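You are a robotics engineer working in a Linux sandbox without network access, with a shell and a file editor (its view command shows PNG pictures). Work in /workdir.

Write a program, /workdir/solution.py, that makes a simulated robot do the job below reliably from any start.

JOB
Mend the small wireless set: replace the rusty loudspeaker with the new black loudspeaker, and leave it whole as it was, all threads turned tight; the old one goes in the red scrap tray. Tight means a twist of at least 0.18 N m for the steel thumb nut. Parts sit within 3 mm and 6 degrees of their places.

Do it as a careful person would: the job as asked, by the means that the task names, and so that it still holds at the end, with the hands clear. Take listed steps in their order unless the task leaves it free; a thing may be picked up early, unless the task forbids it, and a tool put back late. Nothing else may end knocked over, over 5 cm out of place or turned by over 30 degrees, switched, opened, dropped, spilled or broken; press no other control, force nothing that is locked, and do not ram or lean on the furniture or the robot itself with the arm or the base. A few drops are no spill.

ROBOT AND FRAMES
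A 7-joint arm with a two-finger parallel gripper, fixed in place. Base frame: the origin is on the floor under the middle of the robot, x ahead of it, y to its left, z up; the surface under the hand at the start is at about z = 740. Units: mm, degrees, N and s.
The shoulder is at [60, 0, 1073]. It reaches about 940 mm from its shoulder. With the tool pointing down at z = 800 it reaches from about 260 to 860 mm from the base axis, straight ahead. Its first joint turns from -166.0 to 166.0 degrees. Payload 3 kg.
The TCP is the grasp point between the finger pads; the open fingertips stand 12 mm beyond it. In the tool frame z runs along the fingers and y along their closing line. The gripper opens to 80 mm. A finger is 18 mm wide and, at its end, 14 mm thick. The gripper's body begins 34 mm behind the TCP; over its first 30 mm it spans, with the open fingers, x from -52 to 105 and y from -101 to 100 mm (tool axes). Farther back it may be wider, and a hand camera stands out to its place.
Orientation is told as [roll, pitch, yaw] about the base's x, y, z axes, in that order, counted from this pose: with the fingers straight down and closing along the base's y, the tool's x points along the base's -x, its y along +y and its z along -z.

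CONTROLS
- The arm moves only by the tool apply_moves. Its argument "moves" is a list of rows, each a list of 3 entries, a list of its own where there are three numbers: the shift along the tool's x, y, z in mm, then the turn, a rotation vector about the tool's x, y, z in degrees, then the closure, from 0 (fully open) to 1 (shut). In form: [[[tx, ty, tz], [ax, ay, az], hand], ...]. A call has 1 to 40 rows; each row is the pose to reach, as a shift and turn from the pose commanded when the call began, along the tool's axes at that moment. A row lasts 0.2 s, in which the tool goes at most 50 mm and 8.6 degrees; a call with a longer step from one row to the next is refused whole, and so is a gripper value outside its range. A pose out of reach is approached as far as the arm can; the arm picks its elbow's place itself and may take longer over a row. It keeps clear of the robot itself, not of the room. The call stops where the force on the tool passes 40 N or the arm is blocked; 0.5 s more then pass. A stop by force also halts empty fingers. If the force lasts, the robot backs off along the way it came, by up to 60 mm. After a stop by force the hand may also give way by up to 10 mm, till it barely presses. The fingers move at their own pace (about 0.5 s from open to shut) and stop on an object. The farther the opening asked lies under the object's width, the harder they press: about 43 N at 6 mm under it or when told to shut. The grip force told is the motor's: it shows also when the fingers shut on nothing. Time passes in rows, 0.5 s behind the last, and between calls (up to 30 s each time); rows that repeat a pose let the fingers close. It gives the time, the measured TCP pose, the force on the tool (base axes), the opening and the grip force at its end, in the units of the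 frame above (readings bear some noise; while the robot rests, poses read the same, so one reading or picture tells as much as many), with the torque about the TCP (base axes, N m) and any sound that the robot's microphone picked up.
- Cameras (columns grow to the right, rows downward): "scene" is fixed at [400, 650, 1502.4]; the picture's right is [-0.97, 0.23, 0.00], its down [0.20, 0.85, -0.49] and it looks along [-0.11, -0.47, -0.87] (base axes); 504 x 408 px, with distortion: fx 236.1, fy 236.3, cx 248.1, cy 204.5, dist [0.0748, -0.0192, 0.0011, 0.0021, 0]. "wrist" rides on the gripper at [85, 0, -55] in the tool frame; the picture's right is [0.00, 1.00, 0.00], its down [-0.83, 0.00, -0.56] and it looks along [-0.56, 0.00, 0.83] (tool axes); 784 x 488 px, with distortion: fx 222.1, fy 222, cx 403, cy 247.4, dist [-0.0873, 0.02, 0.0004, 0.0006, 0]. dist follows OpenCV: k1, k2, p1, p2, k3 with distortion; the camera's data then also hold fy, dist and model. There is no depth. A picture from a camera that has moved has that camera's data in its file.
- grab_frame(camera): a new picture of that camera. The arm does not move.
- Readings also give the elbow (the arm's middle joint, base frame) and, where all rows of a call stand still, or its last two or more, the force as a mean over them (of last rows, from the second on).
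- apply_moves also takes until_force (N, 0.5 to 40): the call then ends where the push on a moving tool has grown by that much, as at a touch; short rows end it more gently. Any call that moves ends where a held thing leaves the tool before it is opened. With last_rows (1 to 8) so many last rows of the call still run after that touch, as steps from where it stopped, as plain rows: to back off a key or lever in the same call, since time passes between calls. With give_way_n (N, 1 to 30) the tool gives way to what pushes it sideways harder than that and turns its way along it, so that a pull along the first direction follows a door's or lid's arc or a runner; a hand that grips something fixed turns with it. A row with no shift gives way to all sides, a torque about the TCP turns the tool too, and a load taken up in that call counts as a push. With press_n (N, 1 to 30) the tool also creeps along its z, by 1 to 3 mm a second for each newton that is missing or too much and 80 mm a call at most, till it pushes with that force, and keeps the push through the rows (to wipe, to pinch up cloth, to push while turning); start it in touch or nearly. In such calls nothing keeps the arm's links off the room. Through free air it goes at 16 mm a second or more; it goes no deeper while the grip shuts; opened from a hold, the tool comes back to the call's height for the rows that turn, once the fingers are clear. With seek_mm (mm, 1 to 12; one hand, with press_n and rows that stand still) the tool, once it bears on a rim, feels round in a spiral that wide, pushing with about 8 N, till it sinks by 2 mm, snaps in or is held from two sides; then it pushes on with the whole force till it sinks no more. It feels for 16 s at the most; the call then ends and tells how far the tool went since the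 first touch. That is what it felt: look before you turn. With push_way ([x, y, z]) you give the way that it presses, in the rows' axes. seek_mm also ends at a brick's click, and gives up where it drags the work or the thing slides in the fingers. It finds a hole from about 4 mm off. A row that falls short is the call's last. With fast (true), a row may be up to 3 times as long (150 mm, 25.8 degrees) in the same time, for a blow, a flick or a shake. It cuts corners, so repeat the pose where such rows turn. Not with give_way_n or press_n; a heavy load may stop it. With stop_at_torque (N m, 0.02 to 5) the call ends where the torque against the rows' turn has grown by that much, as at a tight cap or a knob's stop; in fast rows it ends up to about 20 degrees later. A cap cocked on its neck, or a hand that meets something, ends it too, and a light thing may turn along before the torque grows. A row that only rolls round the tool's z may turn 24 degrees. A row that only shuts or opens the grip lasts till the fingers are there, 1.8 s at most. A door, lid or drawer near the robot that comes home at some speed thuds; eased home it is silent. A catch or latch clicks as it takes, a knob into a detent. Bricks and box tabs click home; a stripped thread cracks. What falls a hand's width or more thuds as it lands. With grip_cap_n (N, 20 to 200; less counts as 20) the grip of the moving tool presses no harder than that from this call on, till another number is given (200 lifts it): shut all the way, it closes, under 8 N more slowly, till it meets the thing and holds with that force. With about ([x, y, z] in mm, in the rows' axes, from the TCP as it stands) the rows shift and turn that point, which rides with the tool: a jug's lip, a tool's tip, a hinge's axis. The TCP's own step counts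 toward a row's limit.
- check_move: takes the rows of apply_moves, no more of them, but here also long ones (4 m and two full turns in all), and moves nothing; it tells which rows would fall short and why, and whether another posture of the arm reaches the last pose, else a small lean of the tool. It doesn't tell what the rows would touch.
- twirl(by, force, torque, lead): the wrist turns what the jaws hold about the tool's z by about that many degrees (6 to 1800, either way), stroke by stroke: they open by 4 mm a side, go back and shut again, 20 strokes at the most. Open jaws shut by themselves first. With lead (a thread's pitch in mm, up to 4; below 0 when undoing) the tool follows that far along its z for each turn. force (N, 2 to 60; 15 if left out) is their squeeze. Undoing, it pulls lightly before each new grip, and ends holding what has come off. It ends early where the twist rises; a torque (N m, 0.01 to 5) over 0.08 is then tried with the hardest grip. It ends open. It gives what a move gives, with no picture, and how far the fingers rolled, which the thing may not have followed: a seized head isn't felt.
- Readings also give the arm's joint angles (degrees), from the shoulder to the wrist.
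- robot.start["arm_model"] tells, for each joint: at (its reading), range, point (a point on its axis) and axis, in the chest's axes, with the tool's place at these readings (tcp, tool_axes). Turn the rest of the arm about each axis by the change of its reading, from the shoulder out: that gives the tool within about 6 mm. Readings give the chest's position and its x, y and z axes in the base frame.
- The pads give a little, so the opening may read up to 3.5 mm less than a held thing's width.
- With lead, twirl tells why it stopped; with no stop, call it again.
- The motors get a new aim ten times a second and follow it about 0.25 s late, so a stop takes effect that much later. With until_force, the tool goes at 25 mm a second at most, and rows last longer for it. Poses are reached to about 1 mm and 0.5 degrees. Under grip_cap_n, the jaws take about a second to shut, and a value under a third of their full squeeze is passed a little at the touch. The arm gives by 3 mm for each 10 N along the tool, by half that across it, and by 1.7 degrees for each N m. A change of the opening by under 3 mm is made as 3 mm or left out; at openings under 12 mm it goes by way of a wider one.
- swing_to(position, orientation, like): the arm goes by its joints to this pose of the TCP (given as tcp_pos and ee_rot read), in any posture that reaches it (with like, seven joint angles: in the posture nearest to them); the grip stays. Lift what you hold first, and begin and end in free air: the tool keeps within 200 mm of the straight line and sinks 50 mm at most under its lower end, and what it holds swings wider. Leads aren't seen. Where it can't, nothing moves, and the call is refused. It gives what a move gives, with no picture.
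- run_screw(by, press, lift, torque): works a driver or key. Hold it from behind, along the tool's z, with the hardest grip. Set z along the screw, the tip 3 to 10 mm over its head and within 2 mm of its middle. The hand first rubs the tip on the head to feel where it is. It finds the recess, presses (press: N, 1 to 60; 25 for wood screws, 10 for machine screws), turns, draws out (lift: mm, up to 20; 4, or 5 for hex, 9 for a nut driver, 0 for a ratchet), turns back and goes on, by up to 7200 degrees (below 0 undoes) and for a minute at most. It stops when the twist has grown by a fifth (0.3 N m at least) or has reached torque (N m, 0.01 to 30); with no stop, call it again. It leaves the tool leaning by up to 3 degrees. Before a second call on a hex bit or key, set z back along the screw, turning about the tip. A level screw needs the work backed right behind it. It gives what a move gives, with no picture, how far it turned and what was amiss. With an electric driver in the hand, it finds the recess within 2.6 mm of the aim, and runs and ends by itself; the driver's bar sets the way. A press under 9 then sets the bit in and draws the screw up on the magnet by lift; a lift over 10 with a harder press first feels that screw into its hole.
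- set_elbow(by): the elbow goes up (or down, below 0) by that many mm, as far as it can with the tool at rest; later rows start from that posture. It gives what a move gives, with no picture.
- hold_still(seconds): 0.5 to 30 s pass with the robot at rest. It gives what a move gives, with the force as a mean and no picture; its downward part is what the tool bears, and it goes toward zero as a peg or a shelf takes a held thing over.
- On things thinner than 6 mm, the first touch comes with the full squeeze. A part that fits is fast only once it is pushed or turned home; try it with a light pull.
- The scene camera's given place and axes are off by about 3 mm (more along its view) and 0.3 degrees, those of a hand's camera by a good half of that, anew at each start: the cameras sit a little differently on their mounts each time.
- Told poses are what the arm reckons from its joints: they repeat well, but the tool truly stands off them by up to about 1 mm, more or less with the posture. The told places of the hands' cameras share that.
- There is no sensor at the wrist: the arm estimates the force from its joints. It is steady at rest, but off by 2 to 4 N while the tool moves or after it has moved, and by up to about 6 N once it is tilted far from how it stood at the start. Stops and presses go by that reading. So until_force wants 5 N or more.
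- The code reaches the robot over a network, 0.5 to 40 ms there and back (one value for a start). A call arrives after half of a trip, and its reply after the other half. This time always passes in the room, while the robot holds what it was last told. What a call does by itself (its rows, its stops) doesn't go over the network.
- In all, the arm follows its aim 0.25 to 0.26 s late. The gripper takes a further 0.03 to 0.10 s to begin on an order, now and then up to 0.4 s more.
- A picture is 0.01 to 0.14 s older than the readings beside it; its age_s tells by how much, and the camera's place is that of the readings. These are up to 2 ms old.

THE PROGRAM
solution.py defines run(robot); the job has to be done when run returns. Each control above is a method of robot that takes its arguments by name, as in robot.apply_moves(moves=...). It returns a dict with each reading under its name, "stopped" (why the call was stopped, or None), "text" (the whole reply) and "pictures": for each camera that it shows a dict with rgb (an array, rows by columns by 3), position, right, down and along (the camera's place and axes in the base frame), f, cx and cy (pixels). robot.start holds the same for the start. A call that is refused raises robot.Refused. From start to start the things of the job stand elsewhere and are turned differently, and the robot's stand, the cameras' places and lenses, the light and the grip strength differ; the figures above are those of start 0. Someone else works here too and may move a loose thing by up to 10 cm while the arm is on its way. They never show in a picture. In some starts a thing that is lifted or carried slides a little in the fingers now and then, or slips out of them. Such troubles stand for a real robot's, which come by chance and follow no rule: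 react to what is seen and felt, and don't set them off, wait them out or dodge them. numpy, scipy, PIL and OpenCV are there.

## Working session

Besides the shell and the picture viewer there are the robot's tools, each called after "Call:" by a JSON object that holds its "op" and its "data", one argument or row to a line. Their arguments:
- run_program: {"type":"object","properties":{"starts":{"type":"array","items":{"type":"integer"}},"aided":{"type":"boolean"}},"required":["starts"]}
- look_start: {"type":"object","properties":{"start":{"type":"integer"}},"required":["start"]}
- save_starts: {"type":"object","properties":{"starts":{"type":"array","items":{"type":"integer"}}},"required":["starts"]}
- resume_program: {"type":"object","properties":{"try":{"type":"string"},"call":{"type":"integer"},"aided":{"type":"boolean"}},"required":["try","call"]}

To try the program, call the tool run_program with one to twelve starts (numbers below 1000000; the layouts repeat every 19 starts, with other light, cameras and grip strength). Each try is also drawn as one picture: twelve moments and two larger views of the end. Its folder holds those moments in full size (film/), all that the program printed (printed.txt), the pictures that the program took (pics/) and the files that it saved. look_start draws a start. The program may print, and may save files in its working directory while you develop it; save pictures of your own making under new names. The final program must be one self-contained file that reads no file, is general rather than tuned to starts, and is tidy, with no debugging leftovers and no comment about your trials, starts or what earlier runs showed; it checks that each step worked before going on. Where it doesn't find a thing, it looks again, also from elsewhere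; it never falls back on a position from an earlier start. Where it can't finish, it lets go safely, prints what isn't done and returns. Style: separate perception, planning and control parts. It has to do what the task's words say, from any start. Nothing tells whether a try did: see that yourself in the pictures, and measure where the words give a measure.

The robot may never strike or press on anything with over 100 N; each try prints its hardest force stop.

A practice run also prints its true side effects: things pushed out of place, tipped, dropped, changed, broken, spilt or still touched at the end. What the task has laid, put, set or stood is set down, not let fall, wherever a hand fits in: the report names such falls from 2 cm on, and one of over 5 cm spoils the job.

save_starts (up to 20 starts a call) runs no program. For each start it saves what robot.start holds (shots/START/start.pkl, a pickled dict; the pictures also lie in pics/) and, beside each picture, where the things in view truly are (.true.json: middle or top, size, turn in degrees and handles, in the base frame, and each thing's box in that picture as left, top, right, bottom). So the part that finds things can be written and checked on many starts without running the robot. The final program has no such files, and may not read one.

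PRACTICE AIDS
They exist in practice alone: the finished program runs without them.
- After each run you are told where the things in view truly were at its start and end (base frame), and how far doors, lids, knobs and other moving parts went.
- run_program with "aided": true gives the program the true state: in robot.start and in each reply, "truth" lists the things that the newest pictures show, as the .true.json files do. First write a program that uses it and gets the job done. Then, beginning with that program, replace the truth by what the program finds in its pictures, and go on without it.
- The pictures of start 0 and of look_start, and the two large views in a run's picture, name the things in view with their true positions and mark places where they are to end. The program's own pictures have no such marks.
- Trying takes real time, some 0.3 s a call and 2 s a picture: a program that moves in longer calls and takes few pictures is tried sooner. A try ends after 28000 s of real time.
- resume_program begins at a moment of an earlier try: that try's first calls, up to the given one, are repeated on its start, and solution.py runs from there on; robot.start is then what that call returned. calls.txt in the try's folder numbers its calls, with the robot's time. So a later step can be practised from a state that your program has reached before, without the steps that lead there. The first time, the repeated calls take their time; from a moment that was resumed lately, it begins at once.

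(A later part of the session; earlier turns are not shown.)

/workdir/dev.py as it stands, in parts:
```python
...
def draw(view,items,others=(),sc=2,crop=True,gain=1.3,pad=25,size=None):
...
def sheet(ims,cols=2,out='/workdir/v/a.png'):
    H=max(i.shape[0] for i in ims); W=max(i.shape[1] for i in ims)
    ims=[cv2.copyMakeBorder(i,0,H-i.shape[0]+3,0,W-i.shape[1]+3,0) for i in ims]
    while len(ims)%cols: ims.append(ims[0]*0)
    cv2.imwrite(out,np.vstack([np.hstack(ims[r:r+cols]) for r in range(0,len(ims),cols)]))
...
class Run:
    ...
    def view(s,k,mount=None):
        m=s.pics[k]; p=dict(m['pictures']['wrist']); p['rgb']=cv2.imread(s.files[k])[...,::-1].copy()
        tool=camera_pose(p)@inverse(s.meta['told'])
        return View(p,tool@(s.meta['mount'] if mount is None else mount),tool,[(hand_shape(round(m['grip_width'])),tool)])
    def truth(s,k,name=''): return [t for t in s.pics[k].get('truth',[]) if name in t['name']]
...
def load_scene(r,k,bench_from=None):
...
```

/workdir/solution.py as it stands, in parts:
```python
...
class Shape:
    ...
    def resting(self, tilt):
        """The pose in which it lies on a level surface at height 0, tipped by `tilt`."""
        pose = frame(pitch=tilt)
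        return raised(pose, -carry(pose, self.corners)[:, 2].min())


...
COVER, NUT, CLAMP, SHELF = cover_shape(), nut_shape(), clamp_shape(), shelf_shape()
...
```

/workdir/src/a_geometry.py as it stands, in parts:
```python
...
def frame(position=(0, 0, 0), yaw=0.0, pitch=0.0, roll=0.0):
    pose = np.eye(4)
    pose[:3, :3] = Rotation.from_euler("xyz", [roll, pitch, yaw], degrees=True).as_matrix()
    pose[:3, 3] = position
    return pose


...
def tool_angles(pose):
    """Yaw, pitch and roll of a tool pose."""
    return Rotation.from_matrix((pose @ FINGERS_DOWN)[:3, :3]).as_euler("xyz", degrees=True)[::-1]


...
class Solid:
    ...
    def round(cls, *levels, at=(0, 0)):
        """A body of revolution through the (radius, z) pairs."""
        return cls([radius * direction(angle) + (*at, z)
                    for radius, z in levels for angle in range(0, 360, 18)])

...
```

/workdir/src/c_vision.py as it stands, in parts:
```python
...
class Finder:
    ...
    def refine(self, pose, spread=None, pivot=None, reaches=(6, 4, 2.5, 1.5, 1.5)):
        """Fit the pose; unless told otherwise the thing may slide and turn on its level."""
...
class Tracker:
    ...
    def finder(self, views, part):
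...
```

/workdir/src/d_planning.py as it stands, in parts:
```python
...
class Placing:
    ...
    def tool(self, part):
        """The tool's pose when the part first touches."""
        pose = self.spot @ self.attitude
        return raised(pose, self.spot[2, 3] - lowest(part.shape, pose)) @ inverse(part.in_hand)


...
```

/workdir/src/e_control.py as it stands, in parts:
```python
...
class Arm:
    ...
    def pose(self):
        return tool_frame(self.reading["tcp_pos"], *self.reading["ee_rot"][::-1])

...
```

Call:
{"op": "run_program", "data": {
  "starts": [38,39,40,41,42,44,45,47,49,50],
  "aided": true
}}

```text
start 38: the program ran to its end; ended at 1007 s after 655 calls; force stops 0; side effects: none; picture: runs/039_start38/film.png
truly, at the start (base frame, mm): midget radio cabinet middle [706.0, 221.0, 798.0], turned -103.0 degrees; new black loudspeaker middle [451.0, 429.0, 764.0], turned -24.0 degrees; midget back cover middle [713.0, 219.0, 848.0], turned -103.0 degrees; steel thumb nut middle [729.0, 289.0, 848.0], turned -103.0 degrees; steel thumb nut middle [698.0, 149.0, 848.0], turned -103.0 degrees; red scrap tray top [576.0, 593.0, 744.0], turned 135.0 degrees
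truly, at the end (base frame, mm): midget radio cabinet middle [706.0, 220.0, 798.0], turned -102.0 degrees; midget back cover middle [715.0, 220.0, 848.0], turned -102.0 degrees; steel thumb nut middle [729.0, 289.0, 848.0], turned -18.0 degrees; steel thumb nut middle [698.0, 148.0, 848.0], turned -171.0 degrees; rusty loudspeaker middle [578.0, 594.0, 768.0], turned 65.0 degrees; red scrap tray top [576.0, 593.0, 744.0], turned 135.0 degrees; radio leaflet middle [941.0, 381.0, 873.0], turned -43.0 degrees; silver valve screen middle [985.0, -45.0, 771.0], turned -45.0 degrees; silver valve screen middle [1039.0, 9.0, 771.0], turned -45.0 degrees; red scrap tray middle [576.0, 593.0, 754.0], turned -45.0 degrees
[54 t155 p16] !JAM -147
[215 t396 p50] !slid shelf 0.90/12 [-0.4   0.08 28.84] d [ 0.1 -0.1 -6.9 -0.2  0.2 -0.1] w 9.6 err[-0.2  0.2  0.9] dyaw0.2 tilt0.1
[290 t516 p71] !reach again new loudspeaker [451. 430. 740.]
[320 t559 p79] !reach again clamp [385. 421. 740.]
[364 t622 p90] !CHAOS clamp [ 67.  -7. 173.] w 0.0
[365 t624 p90] !TROUBLE the part has left the fingers [734.0, 284.0, 913.2]
[439 t713 p107] !CHAOS thumb nut [-72.  -1. 144.] w 0.0
The set is mended.
[653 t1007 p143] !END cpu 61

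start 39: the program ran to its end; ended at 911 s after 634 calls; force stops 0; side effects: none; picture: runs/039_start39/film.png
truly, at the start (base frame, mm): midget radio cabinet middle [604.0, 246.0, 798.0], turned -93.0 degrees; new black loudspeaker middle [407.0, 449.0, 764.0], turned -86.0 degrees; midget back cover middle [612.0, 245.0, 848.0], turned -93.0 degrees; steel thumb nut middle [616.0, 317.0, 848.0], turned -93.0 degrees; steel thumb nut middle [607.0, 173.0, 848.0], turned -93.0 degrees; red scrap tray top [576.0, 593.0, 744.0], turned 135.0 degrees; folded blue t-shirt middle [343.0, 779.0, 769.0], turned -44.0 degrees; folded blue t-shirt middle [346.0, 786.0, 749.0], turned -46.0 degrees
truly, at the end (base frame, mm): midget radio cabinet middle [593.0, 242.0, 798.0], turned -91.0 degrees; midget back cover middle [601.0, 241.0, 848.0], turned -91.0 degrees; steel thumb nut middle [601.0, 314.0, 848.0], turned 7.0 degrees; steel thumb nut middle [599.0, 170.0, 848.0], turned 27.0 degrees; rusty loudspeaker middle [577.0, 594.0, 768.0], turned 64.0 degrees; red scrap tray top [576.0, 593.0, 744.0], turned 135.0 degrees; red scrap tray middle [576.0, 593.0, 754.0], turned -45.0 degrees; radio leaflet middle [947.0, 434.0, 873.0], turned -57.0 degrees
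[193 t295 p42] !CHAOS shelf [ -0.   2. 109.] w 0.0
[194 t298 p42] !TROUBLE the part has left the fingers [600.5, 242.2, 849.4]
[285 t443 p67] !reach again new loudspeaker [407. 449. 740.]
[422 t622 p96] !probes back cover 2
The set is mended.
[633 t911 p136] !END cpu 59

start 40: the program ran to its end; ended at 3471 s after 822 calls; force stops 0; side effects: mr worn was dropped, not set down; rusty loudspeaker was let fall 8 cm into its place; picture: runs/039_start40/film.png
truly, at the start (base frame, mm): midget radio cabinet middle [648.0, 245.0, 798.0], turned -81.0 degrees; new black loudspeaker middle [414.0, 383.0, 764.0], turned -72.0 degrees; midget back cover middle [655.0, 246.0, 848.0], turned -81.0 degrees; steel thumb nut middle [645.0, 318.0, 848.0], turned -81.0 degrees; steel thumb nut middle [666.0, 175.0, 848.0], turned -81.0 degrees; red scrap tray top [540.0, 557.0, 744.0], turned 135.0 degrees
truly, at the end (base frame, mm): midget radio cabinet middle [650.0, 247.0, 798.0], turned -82.0 degrees; new black loudspeaker middle [658.0, 248.0, 774.0], turned -83.0 degrees; white speaker clamp middle [647.0, 320.0, 778.0], turned 51.0 degrees; white speaker clamp middle [667.0, 176.0, 778.0], turned -105.0 degrees; plywood shelf middle [483.0, 232.0, 805.0], turned -172.0 degrees; blue battery pack middle [477.0, 274.0, 803.0], turned -172.0 degrees; red wireless module middle [489.0, 190.0, 803.0], turned -172.0 degrees; midget back cover middle [680.0, -91.0, 751.0], turned -49.0 degrees; steel thumb nut middle [381.0, 510.0, 747.0], turned 14.0 degrees; steel thumb nut middle [290.0, 450.0, 747.0], turned 2.0 degrees; rusty loudspeaker middle [532.0, 564.0, 768.0], turned -68.0 degrees; red scrap tray top [540.0, 557.0, 744.0],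 turned 135.0 degrees; red scrap tray middle [540.0, 557.0, 754.0], turned -45.0 degrees
[196 t300 p43] !CHAOS shelf [  15. -171.  168.] w 0.0
[197 t306 p43] !TROUBLE the part has left the fingers [489.4, 211.3, 907.7]
[268 t555 p64] !CHAOS old loudspeaker [-320.  -72.  129.] w 0.0
[269 t558 p64] !TROUBLE the part has left the fingers [541.5, 556.6, 869.1]
[281 t572 p67] !reach again new loudspeaker [414. 384. 740.]
[354 t662 p79] !probes clamp 5
[410 t724 p86] !probes clamp 5
Stopped: the shelf could not be gripped.  Not done: put back the clamps, the shelf and the back cover; turn the thumb nuts tight; check the result.
[820 t3471 p193] !END cpu 2573

start 41: the program ran to its end; ended at 1081 s after 720 calls; force stops 0; side effects: none; picture: runs/039_start41/film.png
truly, at the start (base frame, mm): midget radio cabinet middle [607.0, 414.0, 798.0], turned -52.0 degrees; new black loudspeaker middle [331.0, 467.0, 764.0], turned 104.0 degrees; midget back cover middle [613.0, 419.0, 848.0], turned -52.0 degrees; steel thumb nut middle [568.0, 475.0, 848.0], turned -52.0 degrees; steel thumb nut middle [658.0, 363.0, 848.0], turned -52.0 degrees; red scrap tray top [505.0, 663.0, 744.0], turned 135.0 degrees
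truly, at the end (base frame, mm): midget radio cabinet middle [612.0, 414.0, 798.0], turned -52.0 degrees; midget back cover middle [618.0, 418.0, 848.0], turned -52.0 degrees; steel thumb nut middle [573.0, 475.0, 848.0], turned -102.0 degrees; steel thumb nut middle [662.0, 362.0, 848.0], turned -16.0 degrees; rusty loudspeaker middle [500.0, 657.0, 768.0], turned 132.0 degrees; red scrap tray top [505.0, 663.0, 744.0], turned 135.0 degrees; radio leaflet middle [860.0, 548.0, 873.0], turned -47.0 degrees; red scrap tray middle [505.0, 663.0, 754.0], turned -45.0 degrees
[54 t156 p16] !JAM -172
[240 t443 p56] !CHAOS clamp [ -59. -218.   47.] w 14.2
[289 t525 p70] !reach again new loudspeaker [332. 467. 740.]
[420 t698 p99] !CHAOS back cover [  0.  -0. 113.] w 20.8
[596 t918 p126] !probes thumb nut 5
The set is mended.
[718 t1081 p144] !END cpu 59

start 42: the program ran to its end; ended at 957 s after 433 calls; force stops 0; side effects: none; picture: runs/039_start42/film.png
truly, at the start (base frame, mm): midget radio cabinet middle [679.0, 211.0, 798.0], turned -30.0 degrees; new black loudspeaker middle [447.0, 363.0, 764.0], turned 21.0 degrees; midget back cover middle [683.0, 217.0, 848.0], turned -30.0 degrees; steel thumb nut middle [620.0, 253.0, 848.0], turned -30.0 degrees; steel thumb nut middle [745.0, 181.0, 848.0], turned -30.0 degrees; red scrap tray top [540.0, 557.0, 744.0], turned 135.0 degrees
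truly, at the end (base frame, mm): midget radio cabinet middle [677.0, 209.0, 798.0], turned -29.0 degrees; white speaker clamp middle [301.0, 440.0, 764.0], turned 149.0 degrees; white speaker clamp middle [460.0, 90.0, 764.0], turned -23.0 degrees; plywood shelf middle [439.0, 382.0, 805.0], turned 71.0 degrees; blue battery pack middle [480.0, 368.0, 803.0], turned 71.0 degrees; red wireless module middle [399.0, 397.0, 803.0], turned 71.0 degrees; midget back cover middle [680.0, -90.0, 751.0], turned -49.0 degrees; steel thumb nut middle [386.0, 488.0, 747.0], turned 78.0 degrees; steel thumb nut middle [539.0, 40.0, 747.0], turned 88.0 degrees; rusty loudspeaker middle [541.0, 559.0, 768.0], turned -9.0 degrees; red scrap tray top [540.0, 557.0, 744.0], turned 135.0 degrees
[66 t214 p20] !JAM -6
[225 t448 p53] !CHAOS shelf [-344.   19.  168.] w 0.0
[226 t453 p53] !TROUBLE the part has left the fingers [389.1, 399.1, 908.3]
[307 t706 p78] !TROUBLE the hand cannot get at the new loudspeaker [540.8, 558.5, 873.3]
[339 t771 p92] !TROUBLE the new loudspeaker was not found [138.3, 655.0, 1000.1]
[361 t816 p103] !TROUBLE the hand cannot get at the new loudspeaker [446.5, 361.7, 1000.0]
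[389 t876 p117] !TROUBLE the new loudspeaker was not found [67.7, 718.9, 999.4]
Stopped: a pose is out of reach.  Not done: fit the new loudspeaker; put back the clamps, the shelf and the back cover; turn the thumb nuts tight; check the result.
[427 t957 p136] !END cpu 252

start 44: the program ran to its end; ended at 1020 s after 730 calls; force stops 0; side effects: none; picture: runs/039_start44/film.png
truly, at the start (base frame, mm): midget radio cabinet middle [767.0, 210.0, 798.0], turned -68.0 degrees; new black loudspeaker middle [491.0, 286.0, 764.0], turned -113.0 degrees; midget back cover middle [773.0, 213.0, 848.0], turned -68.0 degrees; steel thumb nut middle [746.0, 280.0, 848.0], turned -68.0 degrees; steel thumb nut middle [800.0, 146.0, 848.0], turned -68.0 degrees; red scrap tray top [540.0, 557.0, 744.0], turned 135.0 degrees
truly, at the end (base frame, mm): midget radio cabinet middle [770.0, 211.0, 798.0], turned -67.0 degrees; midget back cover middle [777.0, 214.0, 848.0], turned -67.0 degrees; steel thumb nut middle [749.0, 280.0, 848.0], turned 64.0 degrees; steel thumb nut middle [805.0, 148.0, 848.0], turned -7.0 degrees; rusty loudspeaker middle [541.0, 559.0, 768.0], turned -25.0 degrees; red scrap tray top [540.0, 557.0, 744.0], turned 135.0 degrees; radio leaflet middle [932.0, 458.0, 873.0], turned -45.0 degrees; silver valve screen middle [1003.0, -26.0, 771.0], turned -45.0 degrees; silver valve screen middle [950.0, -80.0, 771.0], turned -45.0 degrees; glass valve middle [1079.0, -69.0, 792.0], turned -60.0 degrees
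[181 t306 p37] !CHAOS back cover [  0.  -0. 147.] w 0.0
[182 t310 p37] !TROUBLE the part has left the fingers [776.9, 213.2, 887.4]
[297 t487 p68] !reach again new loudspeaker [492. 287. 740.]
[380 t580 p80] !probes clamp 5
[416 t624 p86] !CHAOS clamp [ 65.   3. 164.] w 0.0
[417 t626 p86] !TROUBLE the part has left the fingers [805.2, 154.3, 903.7]
[466 t678 p93] !probes shelf 4
The set is mended.
[728 t1020 p140] !END cpu 58

start 45: the program ran to its end; ended at 1356 s after 693 calls; force stops 0; side effects: none; picture: runs/039_start45/film.png
truly, at the start (base frame, mm): midget radio cabinet middle [771.0, 291.0, 798.0], turned -62.0 degrees; new black loudspeaker middle [405.0, 506.0, 764.0], turned -86.0 degrees; midget back cover middle [777.0, 295.0, 848.0], turned -62.0 degrees; steel thumb nut middle [743.0, 358.0, 848.0], turned -62.0 degrees; steel thumb nut middle [811.0, 231.0, 848.0], turned -62.0 degrees; red scrap tray top [576.0, 663.0, 744.0], turned 135.0 degrees
truly, at the end (base frame, mm): midget radio cabinet middle [769.0, 290.0, 798.0], turned -62.0 degrees; midget back cover middle [775.0, 294.0, 848.0], turned -62.0 degrees; steel thumb nut middle [742.0, 357.0, 848.0], turned 109.0 degrees; steel thumb nut middle [825.0, 201.0, 848.0], turned -68.0 degrees; rusty loudspeaker middle [569.0, 657.0, 768.0], turned 110.0 degrees; red scrap tray top [576.0, 663.0, 744.0], turned 135.0 degrees; radio leaflet middle [923.0, 542.0, 873.0], turned -38.0 degrees
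[174 t269 p38] !CHAOS back cover [-587. -430.   47.] w 0.0
[175 t272 p38] !TROUBLE the part has left the fingers [121.3, 611.3, 786.7]
[273 t439 p64] !reach again new loudspeaker [405. 505. 740.]
[347 t541 p81] !CHAOS clamp [ 67.  -3. 161.] w 0.0
[348 t543 p81] !TROUBLE the part has left the fingers [804.0, 231.5, 901.0]
[391 t599 p91] !CHAOS back cover [-322. -110.  180.] w 0.0
[392 t604 p91] !TROUBLE the part has left the fingers [530.0, 527.3, 920.4]
Stopped: the thumb nut could not be gripped.  Not done: turn the thumb nuts tight; check the result.
[689 t1356 p178] !END cpu 451

start 47: the program ran to its end; ended at 1722 s after 831 calls; force stops 0; side effects: none; picture: runs/039_start47/film.png
truly, at the start (base frame, mm): midget radio cabinet middle [725.0, 257.0, 798.0], turned -47.0 degrees; new black loudspeaker middle [308.0, 403.0, 764.0], turned -165.0 degrees; midget back cover middle [730.0, 262.0, 848.0], turned -47.0 degrees; steel thumb nut middle [682.0, 315.0, 848.0], turned -47.0 degrees; steel thumb nut middle [779.0, 210.0, 848.0], turned -47.0 degrees; red scrap tray top [505.0, 593.0, 744.0], turned 135.0 degrees
truly, at the end (base frame, mm): midget radio cabinet middle [717.0, 255.0, 798.0], turned -48.0 degrees; midget back cover middle [723.0, 261.0, 848.0], turned -48.0 degrees; steel thumb nut middle [674.0, 313.0, 848.0], turned -33.0 degrees; steel thumb nut middle [771.0, 207.0, 848.0], turned -61.0 degrees; rusty loudspeaker middle [505.0, 594.0, 768.0], turned -19.0 degrees; red scrap tray top [505.0, 593.0, 744.0], turned 135.0 degrees; radio leaflet middle [890.0, 446.0, 873.0], turned -53.0 degrees; silver valve screen middle [968.0, 9.0, 771.0], turned -45.0 degrees; silver valve screen middle [914.0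, -45.0, 771.0], turned -45.0 degrees; red scrap tray middle [505.0, 593.0, 754.0], turned -45.0 degrees
[42 t91 p12] !JAM -112
[295 t866 p48] !CHAOS back cover [ 82. -90. 165.] w 0.0
[296 t871 p48] !TROUBLE the part has left the fingers [713.4, 139.6, 905.1]
[411 t1059 p79] !reach again new loudspeaker [308. 403. 740.]
[430 t1089 p84] !CHAOS new loudspeaker [-1. -4. 58.] w 51.1
[458 t1131 p90] !CHAOS clamp [-63.   0. 137.] w 0.0
[459 t1133 p90] !TROUBLE the part has left the fingers [680.8, 307.0, 876.7]
The set is mended.
[827 t1722 p164] !END cpu 181

start 49: the program ran to its end; ended at 1489 s after 771 calls; force stops 1, the hardest at 40 N; side effects: none; picture: runs/039_start49/film.png
truly, at the start (base frame, mm): midget radio cabinet middle [711.0, 159.0, 798.0], turned -3.0 degrees; new black loudspeaker middle [521.0, 340.0, 764.0], turned 77.0 degrees; midget back cover middle [712.0, 166.0, 848.0], turned -3.0 degrees; steel thumb nut middle [640.0, 170.0, 848.0], turned -3.0 degrees; steel thumb nut middle [784.0, 162.0, 848.0], turned -3.0 degrees; red scrap tray top [611.0, 557.0, 744.0], turned 135.0 degrees
truly, at the end (base frame, mm): midget radio cabinet middle [716.0, 155.0, 798.0], turned -2.0 degrees; midget back cover middle [718.0, 162.0, 848.0], turned -2.0 degrees; steel thumb nut middle [645.0, 165.0, 848.0], turned 70.0 degrees; steel thumb nut middle [789.0, 160.0, 848.0], turned 133.0 degrees; rusty loudspeaker middle [610.0, 557.0, 768.0], turned 135.0 degrees; red scrap tray top [611.0, 557.0, 744.0], turned 135.0 degrees; radio leaflet middle [980.0, 438.0, 873.0], turned -51.0 degrees; silver valve screen middle [1020.0, -80.0, 771.0], turned -45.0 degrees; silver valve screen middle [1074.0, -26.0, 771.0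], turned -45.0 degrees
[388 t992 p73] !reach again new loudspeaker [521. 340. 740.]
[512 t1148 p97] !probes shelf 5
[686 t1366 p128] !probes thumb nut 5
The set is mended.
[771 t1490 p144] !END cpu 65

start 50: the program ran to its end; ended at 928 s after 655 calls; force stops 0; side effects: none; picture: runs/039_start50/film.png
truly, at the start (base frame, mm): midget radio cabinet middle [540.0, 187.0, 798.0], turned -45.0 degrees; new black loudspeaker middle [700.0, 360.0, 764.0], turned -17.0 degrees; midget back cover middle [545.0, 192.0, 848.0], turned -45.0 degrees; steel thumb nut middle [494.0, 243.0, 848.0], turned -45.0 degrees; steel thumb nut middle [596.0, 142.0, 848.0], turned -45.0 degrees; red scrap tray top [576.0, 593.0, 744.0], turned 135.0 degrees
truly, at the end (base frame, mm): midget radio cabinet middle [536.0, 183.0, 798.0], turned -45.0 degrees; midget back cover middle [541.0, 188.0, 848.0], turned -45.0 degrees; steel thumb nut middle [490.0, 238.0, 848.0], turned 148.0 degrees; steel thumb nut middle [592.0, 137.0, 848.0], turned 98.0 degrees; rusty loudspeaker middle [572.0, 586.0, 768.0], turned 123.0 degrees; red scrap tray top [576.0, 593.0, 744.0], turned 135.0 degrees
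[270 t415 p64] !reach again new loudspeaker [700. 360. 740.]
[558 t781 p119] !probes thumb nut 4
The set is mended.
[655 t928 p137] !END cpu 58
```

```bash
cd /workdir; cat lg.sh; grep -n "passed its limit" runs/039_start49/calls.log | cut -c1-260; grep -n "^\[" runs/039_start45/steps.log | grep -nE "FASTEN|FIT|TROUBLE|INSERT|SCREW|REGROUP|probes|reach|missed" | tail -42 | cut -d: -f3- | cut -c1-130
```

```text
#!/bin/bash
# lg.sh run_dir from to : calls between the numbers
awk -v a=$2 -v b=$3 '/^[0-9]/{n=$1} n>=a && n<=b' runs/$1/calls.log | sed "s/\[//g; s/\]//g; s/, /,/g; s/'//g; s/until_force: /uf/; s/grip_cap_n: /cap/; s/stop_at_torque: /sat/; s/ {}//; s/stopped in //; s/: the force on the tool changed.*/ TOUCH/; s/  */ /g" | cut -c1-${4:-190}
48:37 apply 7 {} t58.6 [639.2, 169.1, 863.0] [0.2, -0.1, 65.1] F[-2.0, 2.1, -1.1] T[-0.11, 0.1, 0.13] w24.1 J[14, 26, 2, 116, -1, 38, -48] stopped in row 2: the force on the tool passed its limit at 40 N (the readings are from af
[616 t1024 p147] !reach again thumb nut [825. 200. 855.]
[618 t1033 p148] !reach again thumb nut [825. 200. 840.]
[620 t1042 p149] !reach again thumb nut [825. 200. 855.]
[622 t1052 p150] !reach again thumb nut [825. 200. 840.]
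[624 t1061 p151] !reach again thumb nut [825. 200. 855.]
[624 t1061 p151] !TROUBLE the thumb nut could not be gripped [814.7, 197.3, 960.4]
[624 t1061 p151] REGROUP thumb nut
[628 t1073 p152] FASTEN thumb nut
[628 t1073 p152] FIT thumb nut
[631 t1096 p153] !reach again thumb nut [824. 200. 840.]
[633 t1105 p154] !reach again thumb nut [824. 200. 855.]
[635 t1116 p155] !reach again thumb nut [825. 200. 840.]
[637 t1125 p156] !reach again thumb nut [825. 200. 855.]
[639 t1134 p157] !reach again thumb nut [825. 200. 840.]
[641 t1143 p158] !reach again thumb nut [825. 200. 855.]
[643 t1153 p159] !reach again thumb nut [825. 200. 840.]
[645 t1162 p160] !reach again thumb nut [825. 200. 855.]
[645 t1162 p160] !TROUBLE the thumb nut could not be gripped [815.3, 197.6, 959.8]
[645 t1162 p160] REGROUP thumb nut
[649 t1174 p161] FASTEN thumb nut
[649 t1174 p161] FIT thumb nut
[652 t1196 p162] !reach again thumb nut [824. 200. 840.]
[654 t1205 p163] !reach again thumb nut [825. 200. 855.]
[656 t1214 p164] !reach again thumb nut [825. 200. 840.]
[658 t1222 p165] !reach again thumb nut [825. 200. 855.]
[660 t1232 p166] !reach again thumb nut [824. 200. 840.]
[662 t1240 p167] !reach again thumb nut [825. 200. 855.]
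[664 t1249 p168] !reach again thumb nut [824. 200. 840.]
[666 t1257 p169] !reach again thumb nut [825. 200. 855.]
[666 t1257 p169] !TROUBLE the thumb nut could not be gripped [814.6, 197.2, 960.1]
[666 t1257 p169] REGROUP thumb nut
[670 t1268 p170] FASTEN thumb nut
[670 t1268 p170] FIT thumb nut
[673 t1288 p171] !reach again thumb nut [824. 200. 840.]
[675 t1297 p172] !reach again thumb nut [824. 200. 855.]
[677 t1306 p173] !reach again thumb nut [825. 200. 840.]
[679 t1314 p174] !reach again thumb nut [825. 200. 855.]
[681 t1322 p175] !reach again thumb nut [825. 200. 840.]
[683 t1330 p176] !reach again thumb nut [825. 200. 855.]
[685 t1339 p177] !reach again thumb nut [825. 200. 840.]
[687 t1347 p178] !reach again thumb nut [825. 200. 855.]
[687 t1347 p178] !TROUBLE the thumb nut could not be gripped [815.1, 197.0, 959.8]
```

```bash
cd /workdir && awk -F'[[ ]' '$2>=520 && $2<=600' runs/039_start45/steps.log | cut -c1-170 | grep -v "  cab" | tail -42; cat dev.py | head -60
```

```text
[532 t819 p126]  seat thumb nut True 0.88/3 [-0.   -0.01  1.32  0.    0.    0.  ] err[-0.2 -1.3  0.8] dyaw0.0 tilt0.0/0
[538 t825 p127]  seat thumb nut True 0.86/3 [ 0.14 -0.11  1.02  0.    0.    0.  ] err[-0.1 -1.2  0.5] dyaw0.0 tilt0.0/0
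[547 t837 p127]  tighten True
[550 t840 p128]  seat thumb nut True 0.83/3 [-0.04 -0.02  1.05  0.    0.    0.  ] err[-0.1 -1.   0.6] dyaw0.0 tilt0.0/0
[550 t840 p128] FASTEN thumb nut
[550 t840 p128] FIT thumb nut
[550 t840 p128] TAKE thumb nut
[554 t845 p129]  loose thumb nut True 0.85/5 [578.73 110.5  740.  ] err[-0.3 -0.5  0.5] dyaw0.0 tilt0.0/0
[556 t847 p130]  loose thumb nut True 0.83/5 [578.59 110.93 740.  ] err[-0.4 -0.1  0.5] dyaw0.0 tilt0.0/0
[561 t853 p131]  held thumb nut 0.81/1 [-0.36 -0.27 14.72] d [-0.2  0.2  0.5 -0.   0.  -0. ] w 25.2 err[-1.2 -0.9  0.7] dyaw0.0 tilt0.2/0
[561 t853 p131] INSERT 
[563 t856 p132]  held thumb nut 0.75/12 [-0.2  -0.25 14.52] d [ 0.2 -0.   0.2 -0.   0.2 -0. ] w 25.2 err[-1.  -0.1  0.3] dyaw0.0 tilt0.5/0
[565 t858 p133]  held thumb nut 0.73/12 [-0.15 -0.3  14.47] d [ 0.1  0.   0.  -0.   0.2  0. ] w 25.2 err[-0.1 -0.1  0.2] dyaw0.0 tilt0.5/0
[571 t863 p133]  settle [ 0.09 -0.48  0.03]
[579 t870 p133]  settle [-0.61 -0.08  0.13]
[579 t870 p133] !CHAOS thumb nut [ 72.   1. 131.] w 0.0
[580 t873 p133] !TROUBLE the part has left the fingers [809.8, 227.7, 871.0]
[580 t873 p133] REGROUP thumb nut
[582 t877 p133] SEARCH thumb nut
[586 t882 p134]  seat thumb nut False 0.08/3 [   0.82    1.38 -100.      0.      0.     20.1 ] err[ -15.    27.  -100.5] dyaw0.0 tilt0.0/178
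[586 t882 p134]  loose thumb nut True 0.85/46 [825.53 199.77 855.  ] err[ 0.5 -1.2 -0.5] dyaw0.0 tilt180.0/178
[586 t882 p134] FASTEN thumb nut
[586 t882 p134] FIT thumb nut
[586 t882 p134] TAKE thumb nut
[589 t901 p135]  seat thumb nut False 0.04/3 [ 33.01   2.06  15.   -31.42 177.24   0.  ] err[ 0.5 -1.2 -0.5] dyaw0.0 tilt180.0/178
[589 t901 p135]  loose thumb nut True 0.96/45 [824.23 200.02 840.  ] err[-0.8 -1.  -0.5] dyaw0.0 tilt0.0/178
[589 t901 p135] !reach again thumb nut [824. 200. 840.]
[591 t909 p136]  seat thumb nut False 0.06/3 [  32.19    1.03    0.     -0.     -0.   -159.9 ] err[-0.8 -1.  -0.5] dyaw0.0 tilt0.0/178
[591 t909 p136]  loose thumb nut True 0.81/45 [824.75 200.02 855.  ] err[-0.2 -1.  -0.5] dyaw0.0 tilt180.0/178
[591 t909 p136] !reach again thumb nut [825. 200. 855.]
[593 t917 p137]  seat thumb nut False 0.04/3 [ 32.43   1.49  15.   177.24  31.42  -0.  ] err[-0.2 -1.  -0.5] dyaw0.0 tilt180.0/178
[593 t917 p137]  loose thumb nut True 0.96/45 [824.71 200.06 840.  ] err[-0.3 -0.9 -0.5] dyaw0.0 tilt0.0/178
[593 t917 p137] !reach again thumb nut [825. 200. 840.]
[595 t925 p138]  seat thumb nut False 0.04/3 [32.38  1.47  0.    0.    0.   20.1 ] err[-0.3 -0.9 -0.5] dyaw0.0 tilt0.0/178
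[595 t925 p138]  loose thumb nut True 0.82/45 [824.94 199.83 855.  ] err[-0.1 -1.2 -0.5] dyaw0.0 tilt180.0/178
[595 t925 p138] !reach again thumb nut [825. 200. 855.]
[597 t934 p139]  seat thumb nut False 0.03/3 [ 32.69   1.57  15.   -31.42 177.24   0.  ] err[-0.1 -1.2 -0.5] dyaw0.0 tilt180.0/178
[597 t934 p139]  loose thumb nut True 0.95/45 [824.8  199.89 840.  ] err[-0.2 -1.1 -0.5] dyaw0.0 tilt0.0/178
[597 t934 p139] !reach again thumb nut [825. 200. 840.]
[599 t943 p140]  seat thumb nut False 0.05/3 [  32.58    1.47    0.     -0.     -0.   -159.9 ] err[-0.2 -1.1 -0.5] dyaw0.0 tilt0.0/178
[599 t943 p140]  loose thumb nut True 0.82/45 [824.66 199.86 855.  ] err[-0.3 -1.1 -0.5] dyaw0.0 tilt180.0/178
[599 t943 p140] !reach again thumb nut [825. 200. 855.]
import json,pickle,glob,sys,time
exec(''.join(open(f).read() for f in sorted(glob.glob('/workdir/src/[a-d]_*.py'))))
np.set_printoptions(suppress=True, precision=2, linewidth=200)
def loadpic(path):
    c=json.load(open(path[:-4]+'.json')); c['rgb']=cv2.imread(path)[...,::-1].copy(); return c
_st=pickle.load(open('/workdir/shots/14/start.pkl','rb'))
M14=inverse(tool_frame(_st['tcp_pos'],*_st['ee_rot'][::-1]))@camera_pose(_st['pictures']['wrist'])
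def old(name,width=80,fix=np.zeros(6)):
    r,n=name.split('/'); p=loadpic(f'/workdir/runs/{r}_start14/pics/{n}_wrist.png'); cam=camera_pose(p); tool=cam@inverse(M14)
    return View(p,cam@motion(fix),tool,[(hand_shape(width),tool)])
def draw(view,items,others=(),sc=2,crop=True,gain=1.3,pad=25,size=None):
    P=[]
    for shape,pose in items:
        t=Trace(view,shape,pose,1.5,others); px=view.project(carry(pose,t.points)); m=t.misses(view.lens,inverse(view.camera)@pose)
        P+=[(p,(0,255,0) if abs(e)<.7 and tr>.5 else (0,0,255)) for p,e,tr in zip(px,m,t.trust)]
    im=np.clip(view.image[...,::-1]*gain,0,255).astype(np.uint8); lo=np.zeros(2,int); hi=view.lens.size
    if crop and P:
        A=np.array([p for p,_ in P]); lo=np.maximum(A.min(0)-pad,0).astype(int); hi=np.minimum(A.max(0)+pad,hi).astype(int)
    if size: sc=min(size/(hi-lo))
    im=cv2.resize(im[lo[1]:hi[1],lo[0]:hi[0]],None,fx=sc,fy=sc,interpolation=cv2.INTER_CUBIC)
    for p,c in P: cv2.circle(im,tuple((((p-lo+.5)*sc-.5)*8).astype(int)),8,c,-1,cv2.LINE_AA,3)
    return im
def sheet(ims,cols=2,out='/workdir/v/a.png'):
    H=max(i.shape[0] for i in ims); W=max(i.shape[1] for i in ims)
    ims=[cv2.copyMakeBorder(i,0,H-i.shape[0]+3,0,W-i.shape[1]+3,0) for i in ims]
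    while len(ims)%cols: ims.append(ims[0]*0)
    cv2.imwrite(out,np.vstack([np.hstack(ims[r:r+cols]) for r in range(0,len(ims),cols)]))
def dims(make,D,keys,obs,spread=(5,5,0,0,0,5),it=4,mount=None):
    """obs: list of (views,pose,others). joint fit of dims and poses (and mount)."""
    D=dict(D); obs=[list(o) for o in obs]; spread=np.array(spread,float); fr=np.flatnonzero(spread)
    from scipy.optimize import least_squares
    fix=np.zeros(6)
    for reach in [5,3,2]+[1.5]*it:
        sh=make(D); T=[]
        for k,(views,pose,others) in enumerate(obs):
            for v in views:
                t=Trace(v,sh,pose,reach,others); eye=carry(inverse(pose),v.eye)
                G=[]
                for key in keys:
                    s2=make({**D,key:D[key]+1e-5}); hid=Shape.hides; Shape.hides=lambda s,e,p,g:np.zeros(len(p),bool)
                    a=sh.outline(eye)[:,:3]; b=s2.outline(eye)[:,:3]; Shape.hides=hid
                    if len(a)!=len(b): G.append(t.points*0); continue
                    idx=np.argmin(np.linalg.norm(t.points[:,None]-a[None],axis=2),1); G.append((b-a)[idx]/1e-5)
                T.append((k,v,t,np.array(G).reshape(len(keys),len(t.points),3)))
        n=len(keys)
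        def f(x):
            r=[]
            for k,v,t,G in T:
                tw=np.zeros(6); tw[fr]=x[n+6+k*len(fr):n+6+(k+1)*len(fr)]
                P=carry(inverse(v.camera@motion(x[n:n+6] if mount else np.zeros(6)))@obs[k][1]@motion(tw),t.points+np.tensordot(x[:n],G,1))
                r.append(((v.lens.project(P)-t.found)*t.normals).sum(1)*np.sqrt(t.trust*t.weight/6))
            return np.concatenate(r+[x*0.01])
        s=least_squares(f,np.zeros(n+6+len(fr)*len(obs)),loss='cauchy',f_scale=.25*reach); x=s.x
        for i,key in enumerate(keys): D[key]+=x[i]
        for k in range(len(obs)):
            tw=np.zeros(6); tw[fr]=x[n+6+k*len(fr):n+6+(k+1)*len(fr)]; obs[k][1]=obs[k][1]@motion(tw)
        if mount:
            for v in {id(v):v for _,v,_,_ in T}.values(): v.camera=v.camera@motion(x[n:n+6])
            fix=twist_of(motion(fix)@motion(x[n:n+6]))
    print({k:round(float(D[k]),2) for k in keys},'med',round(np.median(abs(s.fun)),3),'fix',fix if mount else '')
```

```bash
cd /workdir && sed -n '/^class Run/,$p' dev.py; sed -n '/^class Palette/,/^class WristCamera/p' src/c_vision.py
```

```text
class Run:
    def __init__(s,n,st="*"):
        s.dir=glob.glob(f'/workdir/runs/{int(n):03d}_start{st}')[0]; s.meta=pickle.load(open(s.dir+'/meta.pkl','rb')); s.pics=s.meta['pics']
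        s.files=[f for f in sorted(glob.glob(s.dir+'/pics/*_wrist.png'),key=lambda f:int(f.split('/')[-1].split('_')[0]))][-len(s.pics):]
        s.palette=Palette(np.ones((1,3))); b=[p['bench'] for p in s.pics if p['bench'] is not None]
        if b: s.palette.bench=b[0]
        else: s.palette=None
    def view(s,k,mount=None):
        m=s.pics[k]; p=dict(m['pictures']['wrist']); p['rgb']=cv2.imread(s.files[k])[...,::-1].copy()
        tool=camera_pose(p)@inverse(s.meta['told'])
        return View(p,tool@(s.meta['mount'] if mount is None else mount),tool,[(hand_shape(round(m['grip_width'])),tool)])
    def truth(s,k,name=''): return [t for t in s.pics[k].get('truth',[]) if name in t['name']]
    def show(s,ks,cols=2,sc=1,out='/workdir/v/a.png'):
        ims=[]
        for k in ks:
            im=cv2.resize(cv2.imread(s.files[k]),None,fx=sc,fy=sc,interpolation=cv2.INTER_AREA); cv2.putText(im,str(k),(5,20),0,.7,(0,255,255),2); ims.append(im)
        sheet(ims,cols,out)

def load_scene(r,k,bench_from=None):
    sc=Scene(); sh={'cabinet':CABINET,'back cover':COVER,'thumb nut':NUT,'new loudspeaker':NEW_SPEAKER,'old loudspeaker':OLD_SPEAKER,'scrap tray':TRAY,'shelf':SHELF,'clamp':CLAMP}
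    for p in r.pics[k]['parts']:
        q=sc.add(p[0],sh[p[0]],p[1]); q.in_hand=p[2]; q.seated=p[3]
        if len(p)>4: q.astray,q.seat=p[4],p[5]
        elif q.seated: q.seat=inverse(sc.parts[0].pose)@q.pose
    g=lambda n:next((p for p in sc.parts if p.name==n),None)
    sc.cabinet,sc.cover,sc.tray=g('cabinet'),g('back cover'),g('scrap tray')
    try:
        b=BenchMap.__new__(BenchMap); b.__dict__.update(pickle.load(open(r.dir+'/bench.pkl','rb')))
        b.points=np.stack(np.broadcast_arrays(*np.meshgrid(b.AXIS,b.AXIS),TABLE),axis=-1); sc.bench=b
    except FileNotFoundError:
        sc.bench=BenchMap([r.view(i) for i in range(3)],r.palette,[(p.shape,p.pose) for p in sc.parts if p.kind in('cabinet','tray') or p.name[:3]=='new'])
    t=Tracker(sc); t.palette=r.palette
    return sc,t,Planner(sc,Kinematics(r.meta['start']))
class Palette:
    """Colour classes, judged against the colour of the bench."""

    def __init__(self, bench_colours):
        self.bench = np.median(self.chroma(bench_colours), axis=0)

    @staticmethod
    def chroma(colours):
        logs = np.log(colours + 8.0)
        return logs[..., ::2] - logs[..., 1:2]

    def likeness(self, name, colours):
        red, blue = np.moveaxis(self.chroma(colours) - self.bench, -1, 0)
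        return {"grey": lambda: ramp(blue, 0.10, 0.19) * ramp(blue, 0.7, 0.55) * ramp(red, -0.4, -0.32) * ramp(red, 0.15, 0.05),
                "red": lambda: ramp(red, 0.4, 0.65) * ramp(blue, -0.15, 0.0),
                "rust": lambda: ramp(red, 0.1, 0.3),
                "blue": lambda: ramp(blue, 0.5, 0.7),
                "green": lambda: ramp(red, -0.2, -0.3) * ramp(blue, 0.36, 0.28),
                "bench": lambda: ramp(blue, 0.21, 0.16) * ramp(red, -0.2, -0.14) * ramp(red, 0.28, 0.2)}[name]()

    def agreement(self, views, shape, pose, others):
        """How well the shape's coloured spots are met, from 0 to 1."""
        marks = []
        points = np.array([point for _, point in shape.spots])
        for view in views:
            seen = view.sees(carry(pose, points), others) & ~shape.hides(carry(inverse(pose), view.eye), points, -0.5)
            pixels = view.project(carry(pose, points))[:, None] + np.array(grid((-1, 0, 1), (-1, 0, 1), 0))[:, :2]
            colours = view.sample(pixels).mean(axis=1)
            marks += [self.likeness(name, colours[k]) for k, (name, _) in enumerate(shape.spots) if seen[k]]
        return float(np.mean(marks)) if marks else 0.5


class Sighting:
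    """A pose found for a thing, and a rating from 0 to 1 of how well the pictures bear it out."""

    def __init__(self, pose, rating):
        self.pose, self.rating = pose, rating


def best_of(sightings):
    return max(sightings, key=lambda sighting: sighting.rating, default=Sighting(None, 0.0))


class Finder:
    """Looks for one shape in some views."""

    LEVEL_STEP = 8.0
    ARM_ERROR = np.array([0, 0, 0.4, 0.08, 0.08, 0])      # by how much the arm may misjudge height and tilt

    def __init__(self, views, shape, palette=None, others=()):
        self.views, self.shape, self.palette, self.others = views, shape, palette, others

    def refine(self, pose, spread=None, pivot=None, reaches=(6, 4, 2.5, 1.5, 1.5)):
        """Fit the pose; unless told otherwise the thing may slide and turn on its level."""
        if spread is None:
            spread = (10, 10, 0, 0, 0, 10 if self.shape.symmetry or tilt_of(pose) % 179 > 5 else 0)
        pivot = frame(pose[:3, 3]) if pivot is None else pivot
        twist, support, shown = align(self.views, self.shape, lambda values, _: moved(pose, values, pivot),
                                      np.maximum(spread, self.ARM_ERROR), self.others, reaches)
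        pose = moved(pose, twist * (np.asarray(spread) > 0), pivot)
        rating = support * ramp(shown, 0.0, 0.3)
        if self.shape.spots and self.palette:
            rating *= 0.3 + 0.7 * ramp(self.palette.agreement(self.views, self.shape, pose, self.others), 0.1, 0.7)
        return Sighting(pose, float(rating))

    def askew(self, pose):
        """Fit the pose of a thing that need not lie level."""
        spread = (10, 10, 10, 8, 8, 10 if self.shape.symmetry else 0)
        return self.refine(pose, spread, reaches=(12, 9, 6, 4, 2.5, 1.5, 1.5))

    def search(self, pose, radius, turn=0.0):
        """The best sightings, first the best, within `radius` and `turn` of the pose."""
        cell = float(np.clip(self.shape.extent / 55, 1.0, 2.5))
        step = min(np.degrees(2.5 * cell / self.shape.extent) * (3 if self.shape.extent < 60 else 1), 15)
        count = int(np.ceil(turn / step))
        poses = [turned(pose, angle) for angle in np.linspace(-turn, turn, 2 * count + 1)]
        guesses = [pose] + [guess for view in self.views for guess in self._sweep(view, poses, radius, cell)]
        return sorted((self.refine(guess) for guess in guesses), key=lambda sighting: -sighting.rating)

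    def _sweep(self, view, poses, radius, cell, count=4):
        """Slide each pose over its level and return the places where edges and colours agree best."""
        centre = poses[0][:3, 3] * (1, 1, 0)
        reach, size = int(radius / cell), int(self.shape.extent / cell) + 12
        axis = np.arange(-reach - size, reach + size + 1) * cell
        ground = np.stack([*np.meshgrid(axis, axis), np.zeros((len(axis), len(axis)))], axis=-1) + centre
        layer = lru_cache(maxsize=None)(lambda level, kind: self._layer(view, ground + UP * level, kind))
        scores = np.zeros((len(poses), 2 * reach + 1, 2 * reach + 1), np.float32)
        for score, pose in zip(scores, poses):
            for kind, points, values in self._features(view, pose):
                levels = np.round(points[:, 2] / self.LEVEL_STEP) * self.LEVEL_STEP
                rays = points - view.eye
                flat = points + rays * ((levels - points[:, 2]) / rays[:, 2])[:, None]
                cells = np.clip(np.round((flat - centre)[:, :2] / cell).astype(int) + size, 0, 2 * size)
                for level in np.unique(levels):
                    mine = levels == level
                    template = np.zeros((2 * size + 1, 2 * size + 1, values.shape[1]), np.float32)
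                    np.add.at(template, (cells[mine, 1], cells[mine, 0]), values[mine])
                    score += cv2.matchTemplate(layer(level, kind), template, cv2.TM_CCORR)
        best, which = scores.max(axis=0), scores.argmax(axis=0)
        guesses = []
        for _ in range(count):
            row, column = np.unravel_index(best.argmax(), best.shape)
            guesses.append(shifted(poses[which[row, column]], ((column - reach) * cell, (row - reach) * cell, 0)))
            cv2.circle(best, (int(column), int(row)), 4, -9.0, -1)
        return guesses

    def _features(self, view, pose):
        """What a sweep compares: edge directions, edge signs and colours, each with its weight."""
        eye = carry(inverse(pose), view.eye)
        rows = self.shape.outline(eye)
        points = carry(pose, rows[:, :3])
        rays = points - view.eye
        tangent, brighter = (rows[:, k:k + 3] @ pose[:3, :3].T for k in (3, 6))
        tangent, brighter = ((way - rays * way[:, 2:] / rays[:, 2:])[:, :2] for way in (tangent, brighter))
        weight = np.minimum(np.linalg.norm(tangent, axis=1), 1) * rows[:, 9]
        x, y = unit(tangent).T
        sign = np.sign(y * brighter[:, 0] - x * brighter[:, 1])
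        values = np.c_[(y * y - x * x) * (sign == 0), -2 * x * y * (sign == 0), y * sign, -x * sign]
        yield "edges", points, values * (weight / weight.sum())[:, None]
        if self.shape.spots and self.palette:
            spots = [(name, point) for name, point in self.shape.spots]
            points = np.array([point for _, point in spots])
            seen = ~self.shape.hides(eye, points, -0.5)
            for colour in {name for name, _ in spots}:
                mine = seen & [name == colour for name, _ in spots]
                yield colour, carry(pose, points[mine]), np.full((mine.sum(), 1), 0.5 / max(seen.sum(), 1))

    def _layer(self, view, points, kind):
        """The picture laid out on a level plane, as edge directions or as likeness to a colour."""
        colours = cv2.GaussianBlur(view.sample(view.project(points)), (0, 0), 0.8)
        shown = view.shows(points).astype(np.float32)
        if kind != "edges":
            return (self.palette.likeness(kind, colours) * shown).astype(np.float32)
        logs = np.log(colours + 15)
        x, y = (cv2.Sobel(logs, cv2.CV_32F, k, 1 - k) / 8 for k in (1, 0))
        parts = [(x * x - y * y).mean(axis=2), (2 * x * y).mean(axis=2), x.mean(axis=2), y.mean(axis=2),
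                 (x * x + y * y).mean(axis=2)]
        first, second, along_x, along_y, energy = (cv2.GaussianBlur(part, (0, 0), 0.8) for part in parts)
        energy = energy + 0.035 ** 2
        return np.dstack([first / energy, second / energy, along_x / np.sqrt(energy),
                          along_y / np.sqrt(energy)]) * shown[..., None]


class WristCamera:
```

```bash
cd /workdir && cat > /tmp/q.py <<'EOF'
from dev import *
r=Run(39,45); ims=[]
up=frame((824.7,200.2,840)); dn=frame((824.7,200.2,840))@NUT.resting(180)
for k in (134,135,136):
    v=r.view(k); sc,t,pl=load_scene(r,k); nut=[p for p in sc.parts if p.kind=='nut' and not p.seated][0]
    f=t.finder([v],nut)
    print(k,v.tool[:3,3],tool_angles(v.tool),r.truth(k,'thumb nut')[-1])
    for p in (up,dn):
        s=f.refine(p); print('  ',round(s.rating,2),s.pose[:3,3]); ims.append(draw(v,[(NUT,s.pose)],f.others,size=300,pad=12))
sheet(ims,2)
EOF
cp /tmp/q.py q.py; python3 q.py
```

```text
134 [752.06 210.02 949.73] [16.73 14.82  0.01] {'name': 'steel thumb nut', 'centre': [825.0, 201.0, 848.0], 'size': [26.0, 26.0, 15.0], 'yaw': -68.0, 'tilt': 178, 'foot_top_z': [840.0, 856.0]}
   0.54 [827.37 199.89 840.  ]
   0.85 [825.54 199.78 855.  ]
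135 [821.68 200.97 960.76] [147.9   52.02  -0.04] {'name': 'steel thumb nut', 'centre': [825.0, 201.0, 848.0], 'size': [26.0, 26.0, 15.0], 'yaw': -68.0, 'tilt': 178, 'foot_top_z': [840.0, 856.0]}
   0.96 [824.23 200.01 840.  ]
   0.9 [824.07 200.14 855.  ]
136 [814.26 196.7  959.54] [147.6   -0.29   0.01] {'name': 'steel thumb nut', 'centre': [825.0, 201.0, 848.0], 'size': [26.0, 26.0, 15.0], 'yaw': -68.0, 'tilt': 178, 'foot_top_z': [840.0, 856.0]}
   0.66 [826.57 198.64 840.  ]
   0.8 [824.76 200.02 855.  ]
```

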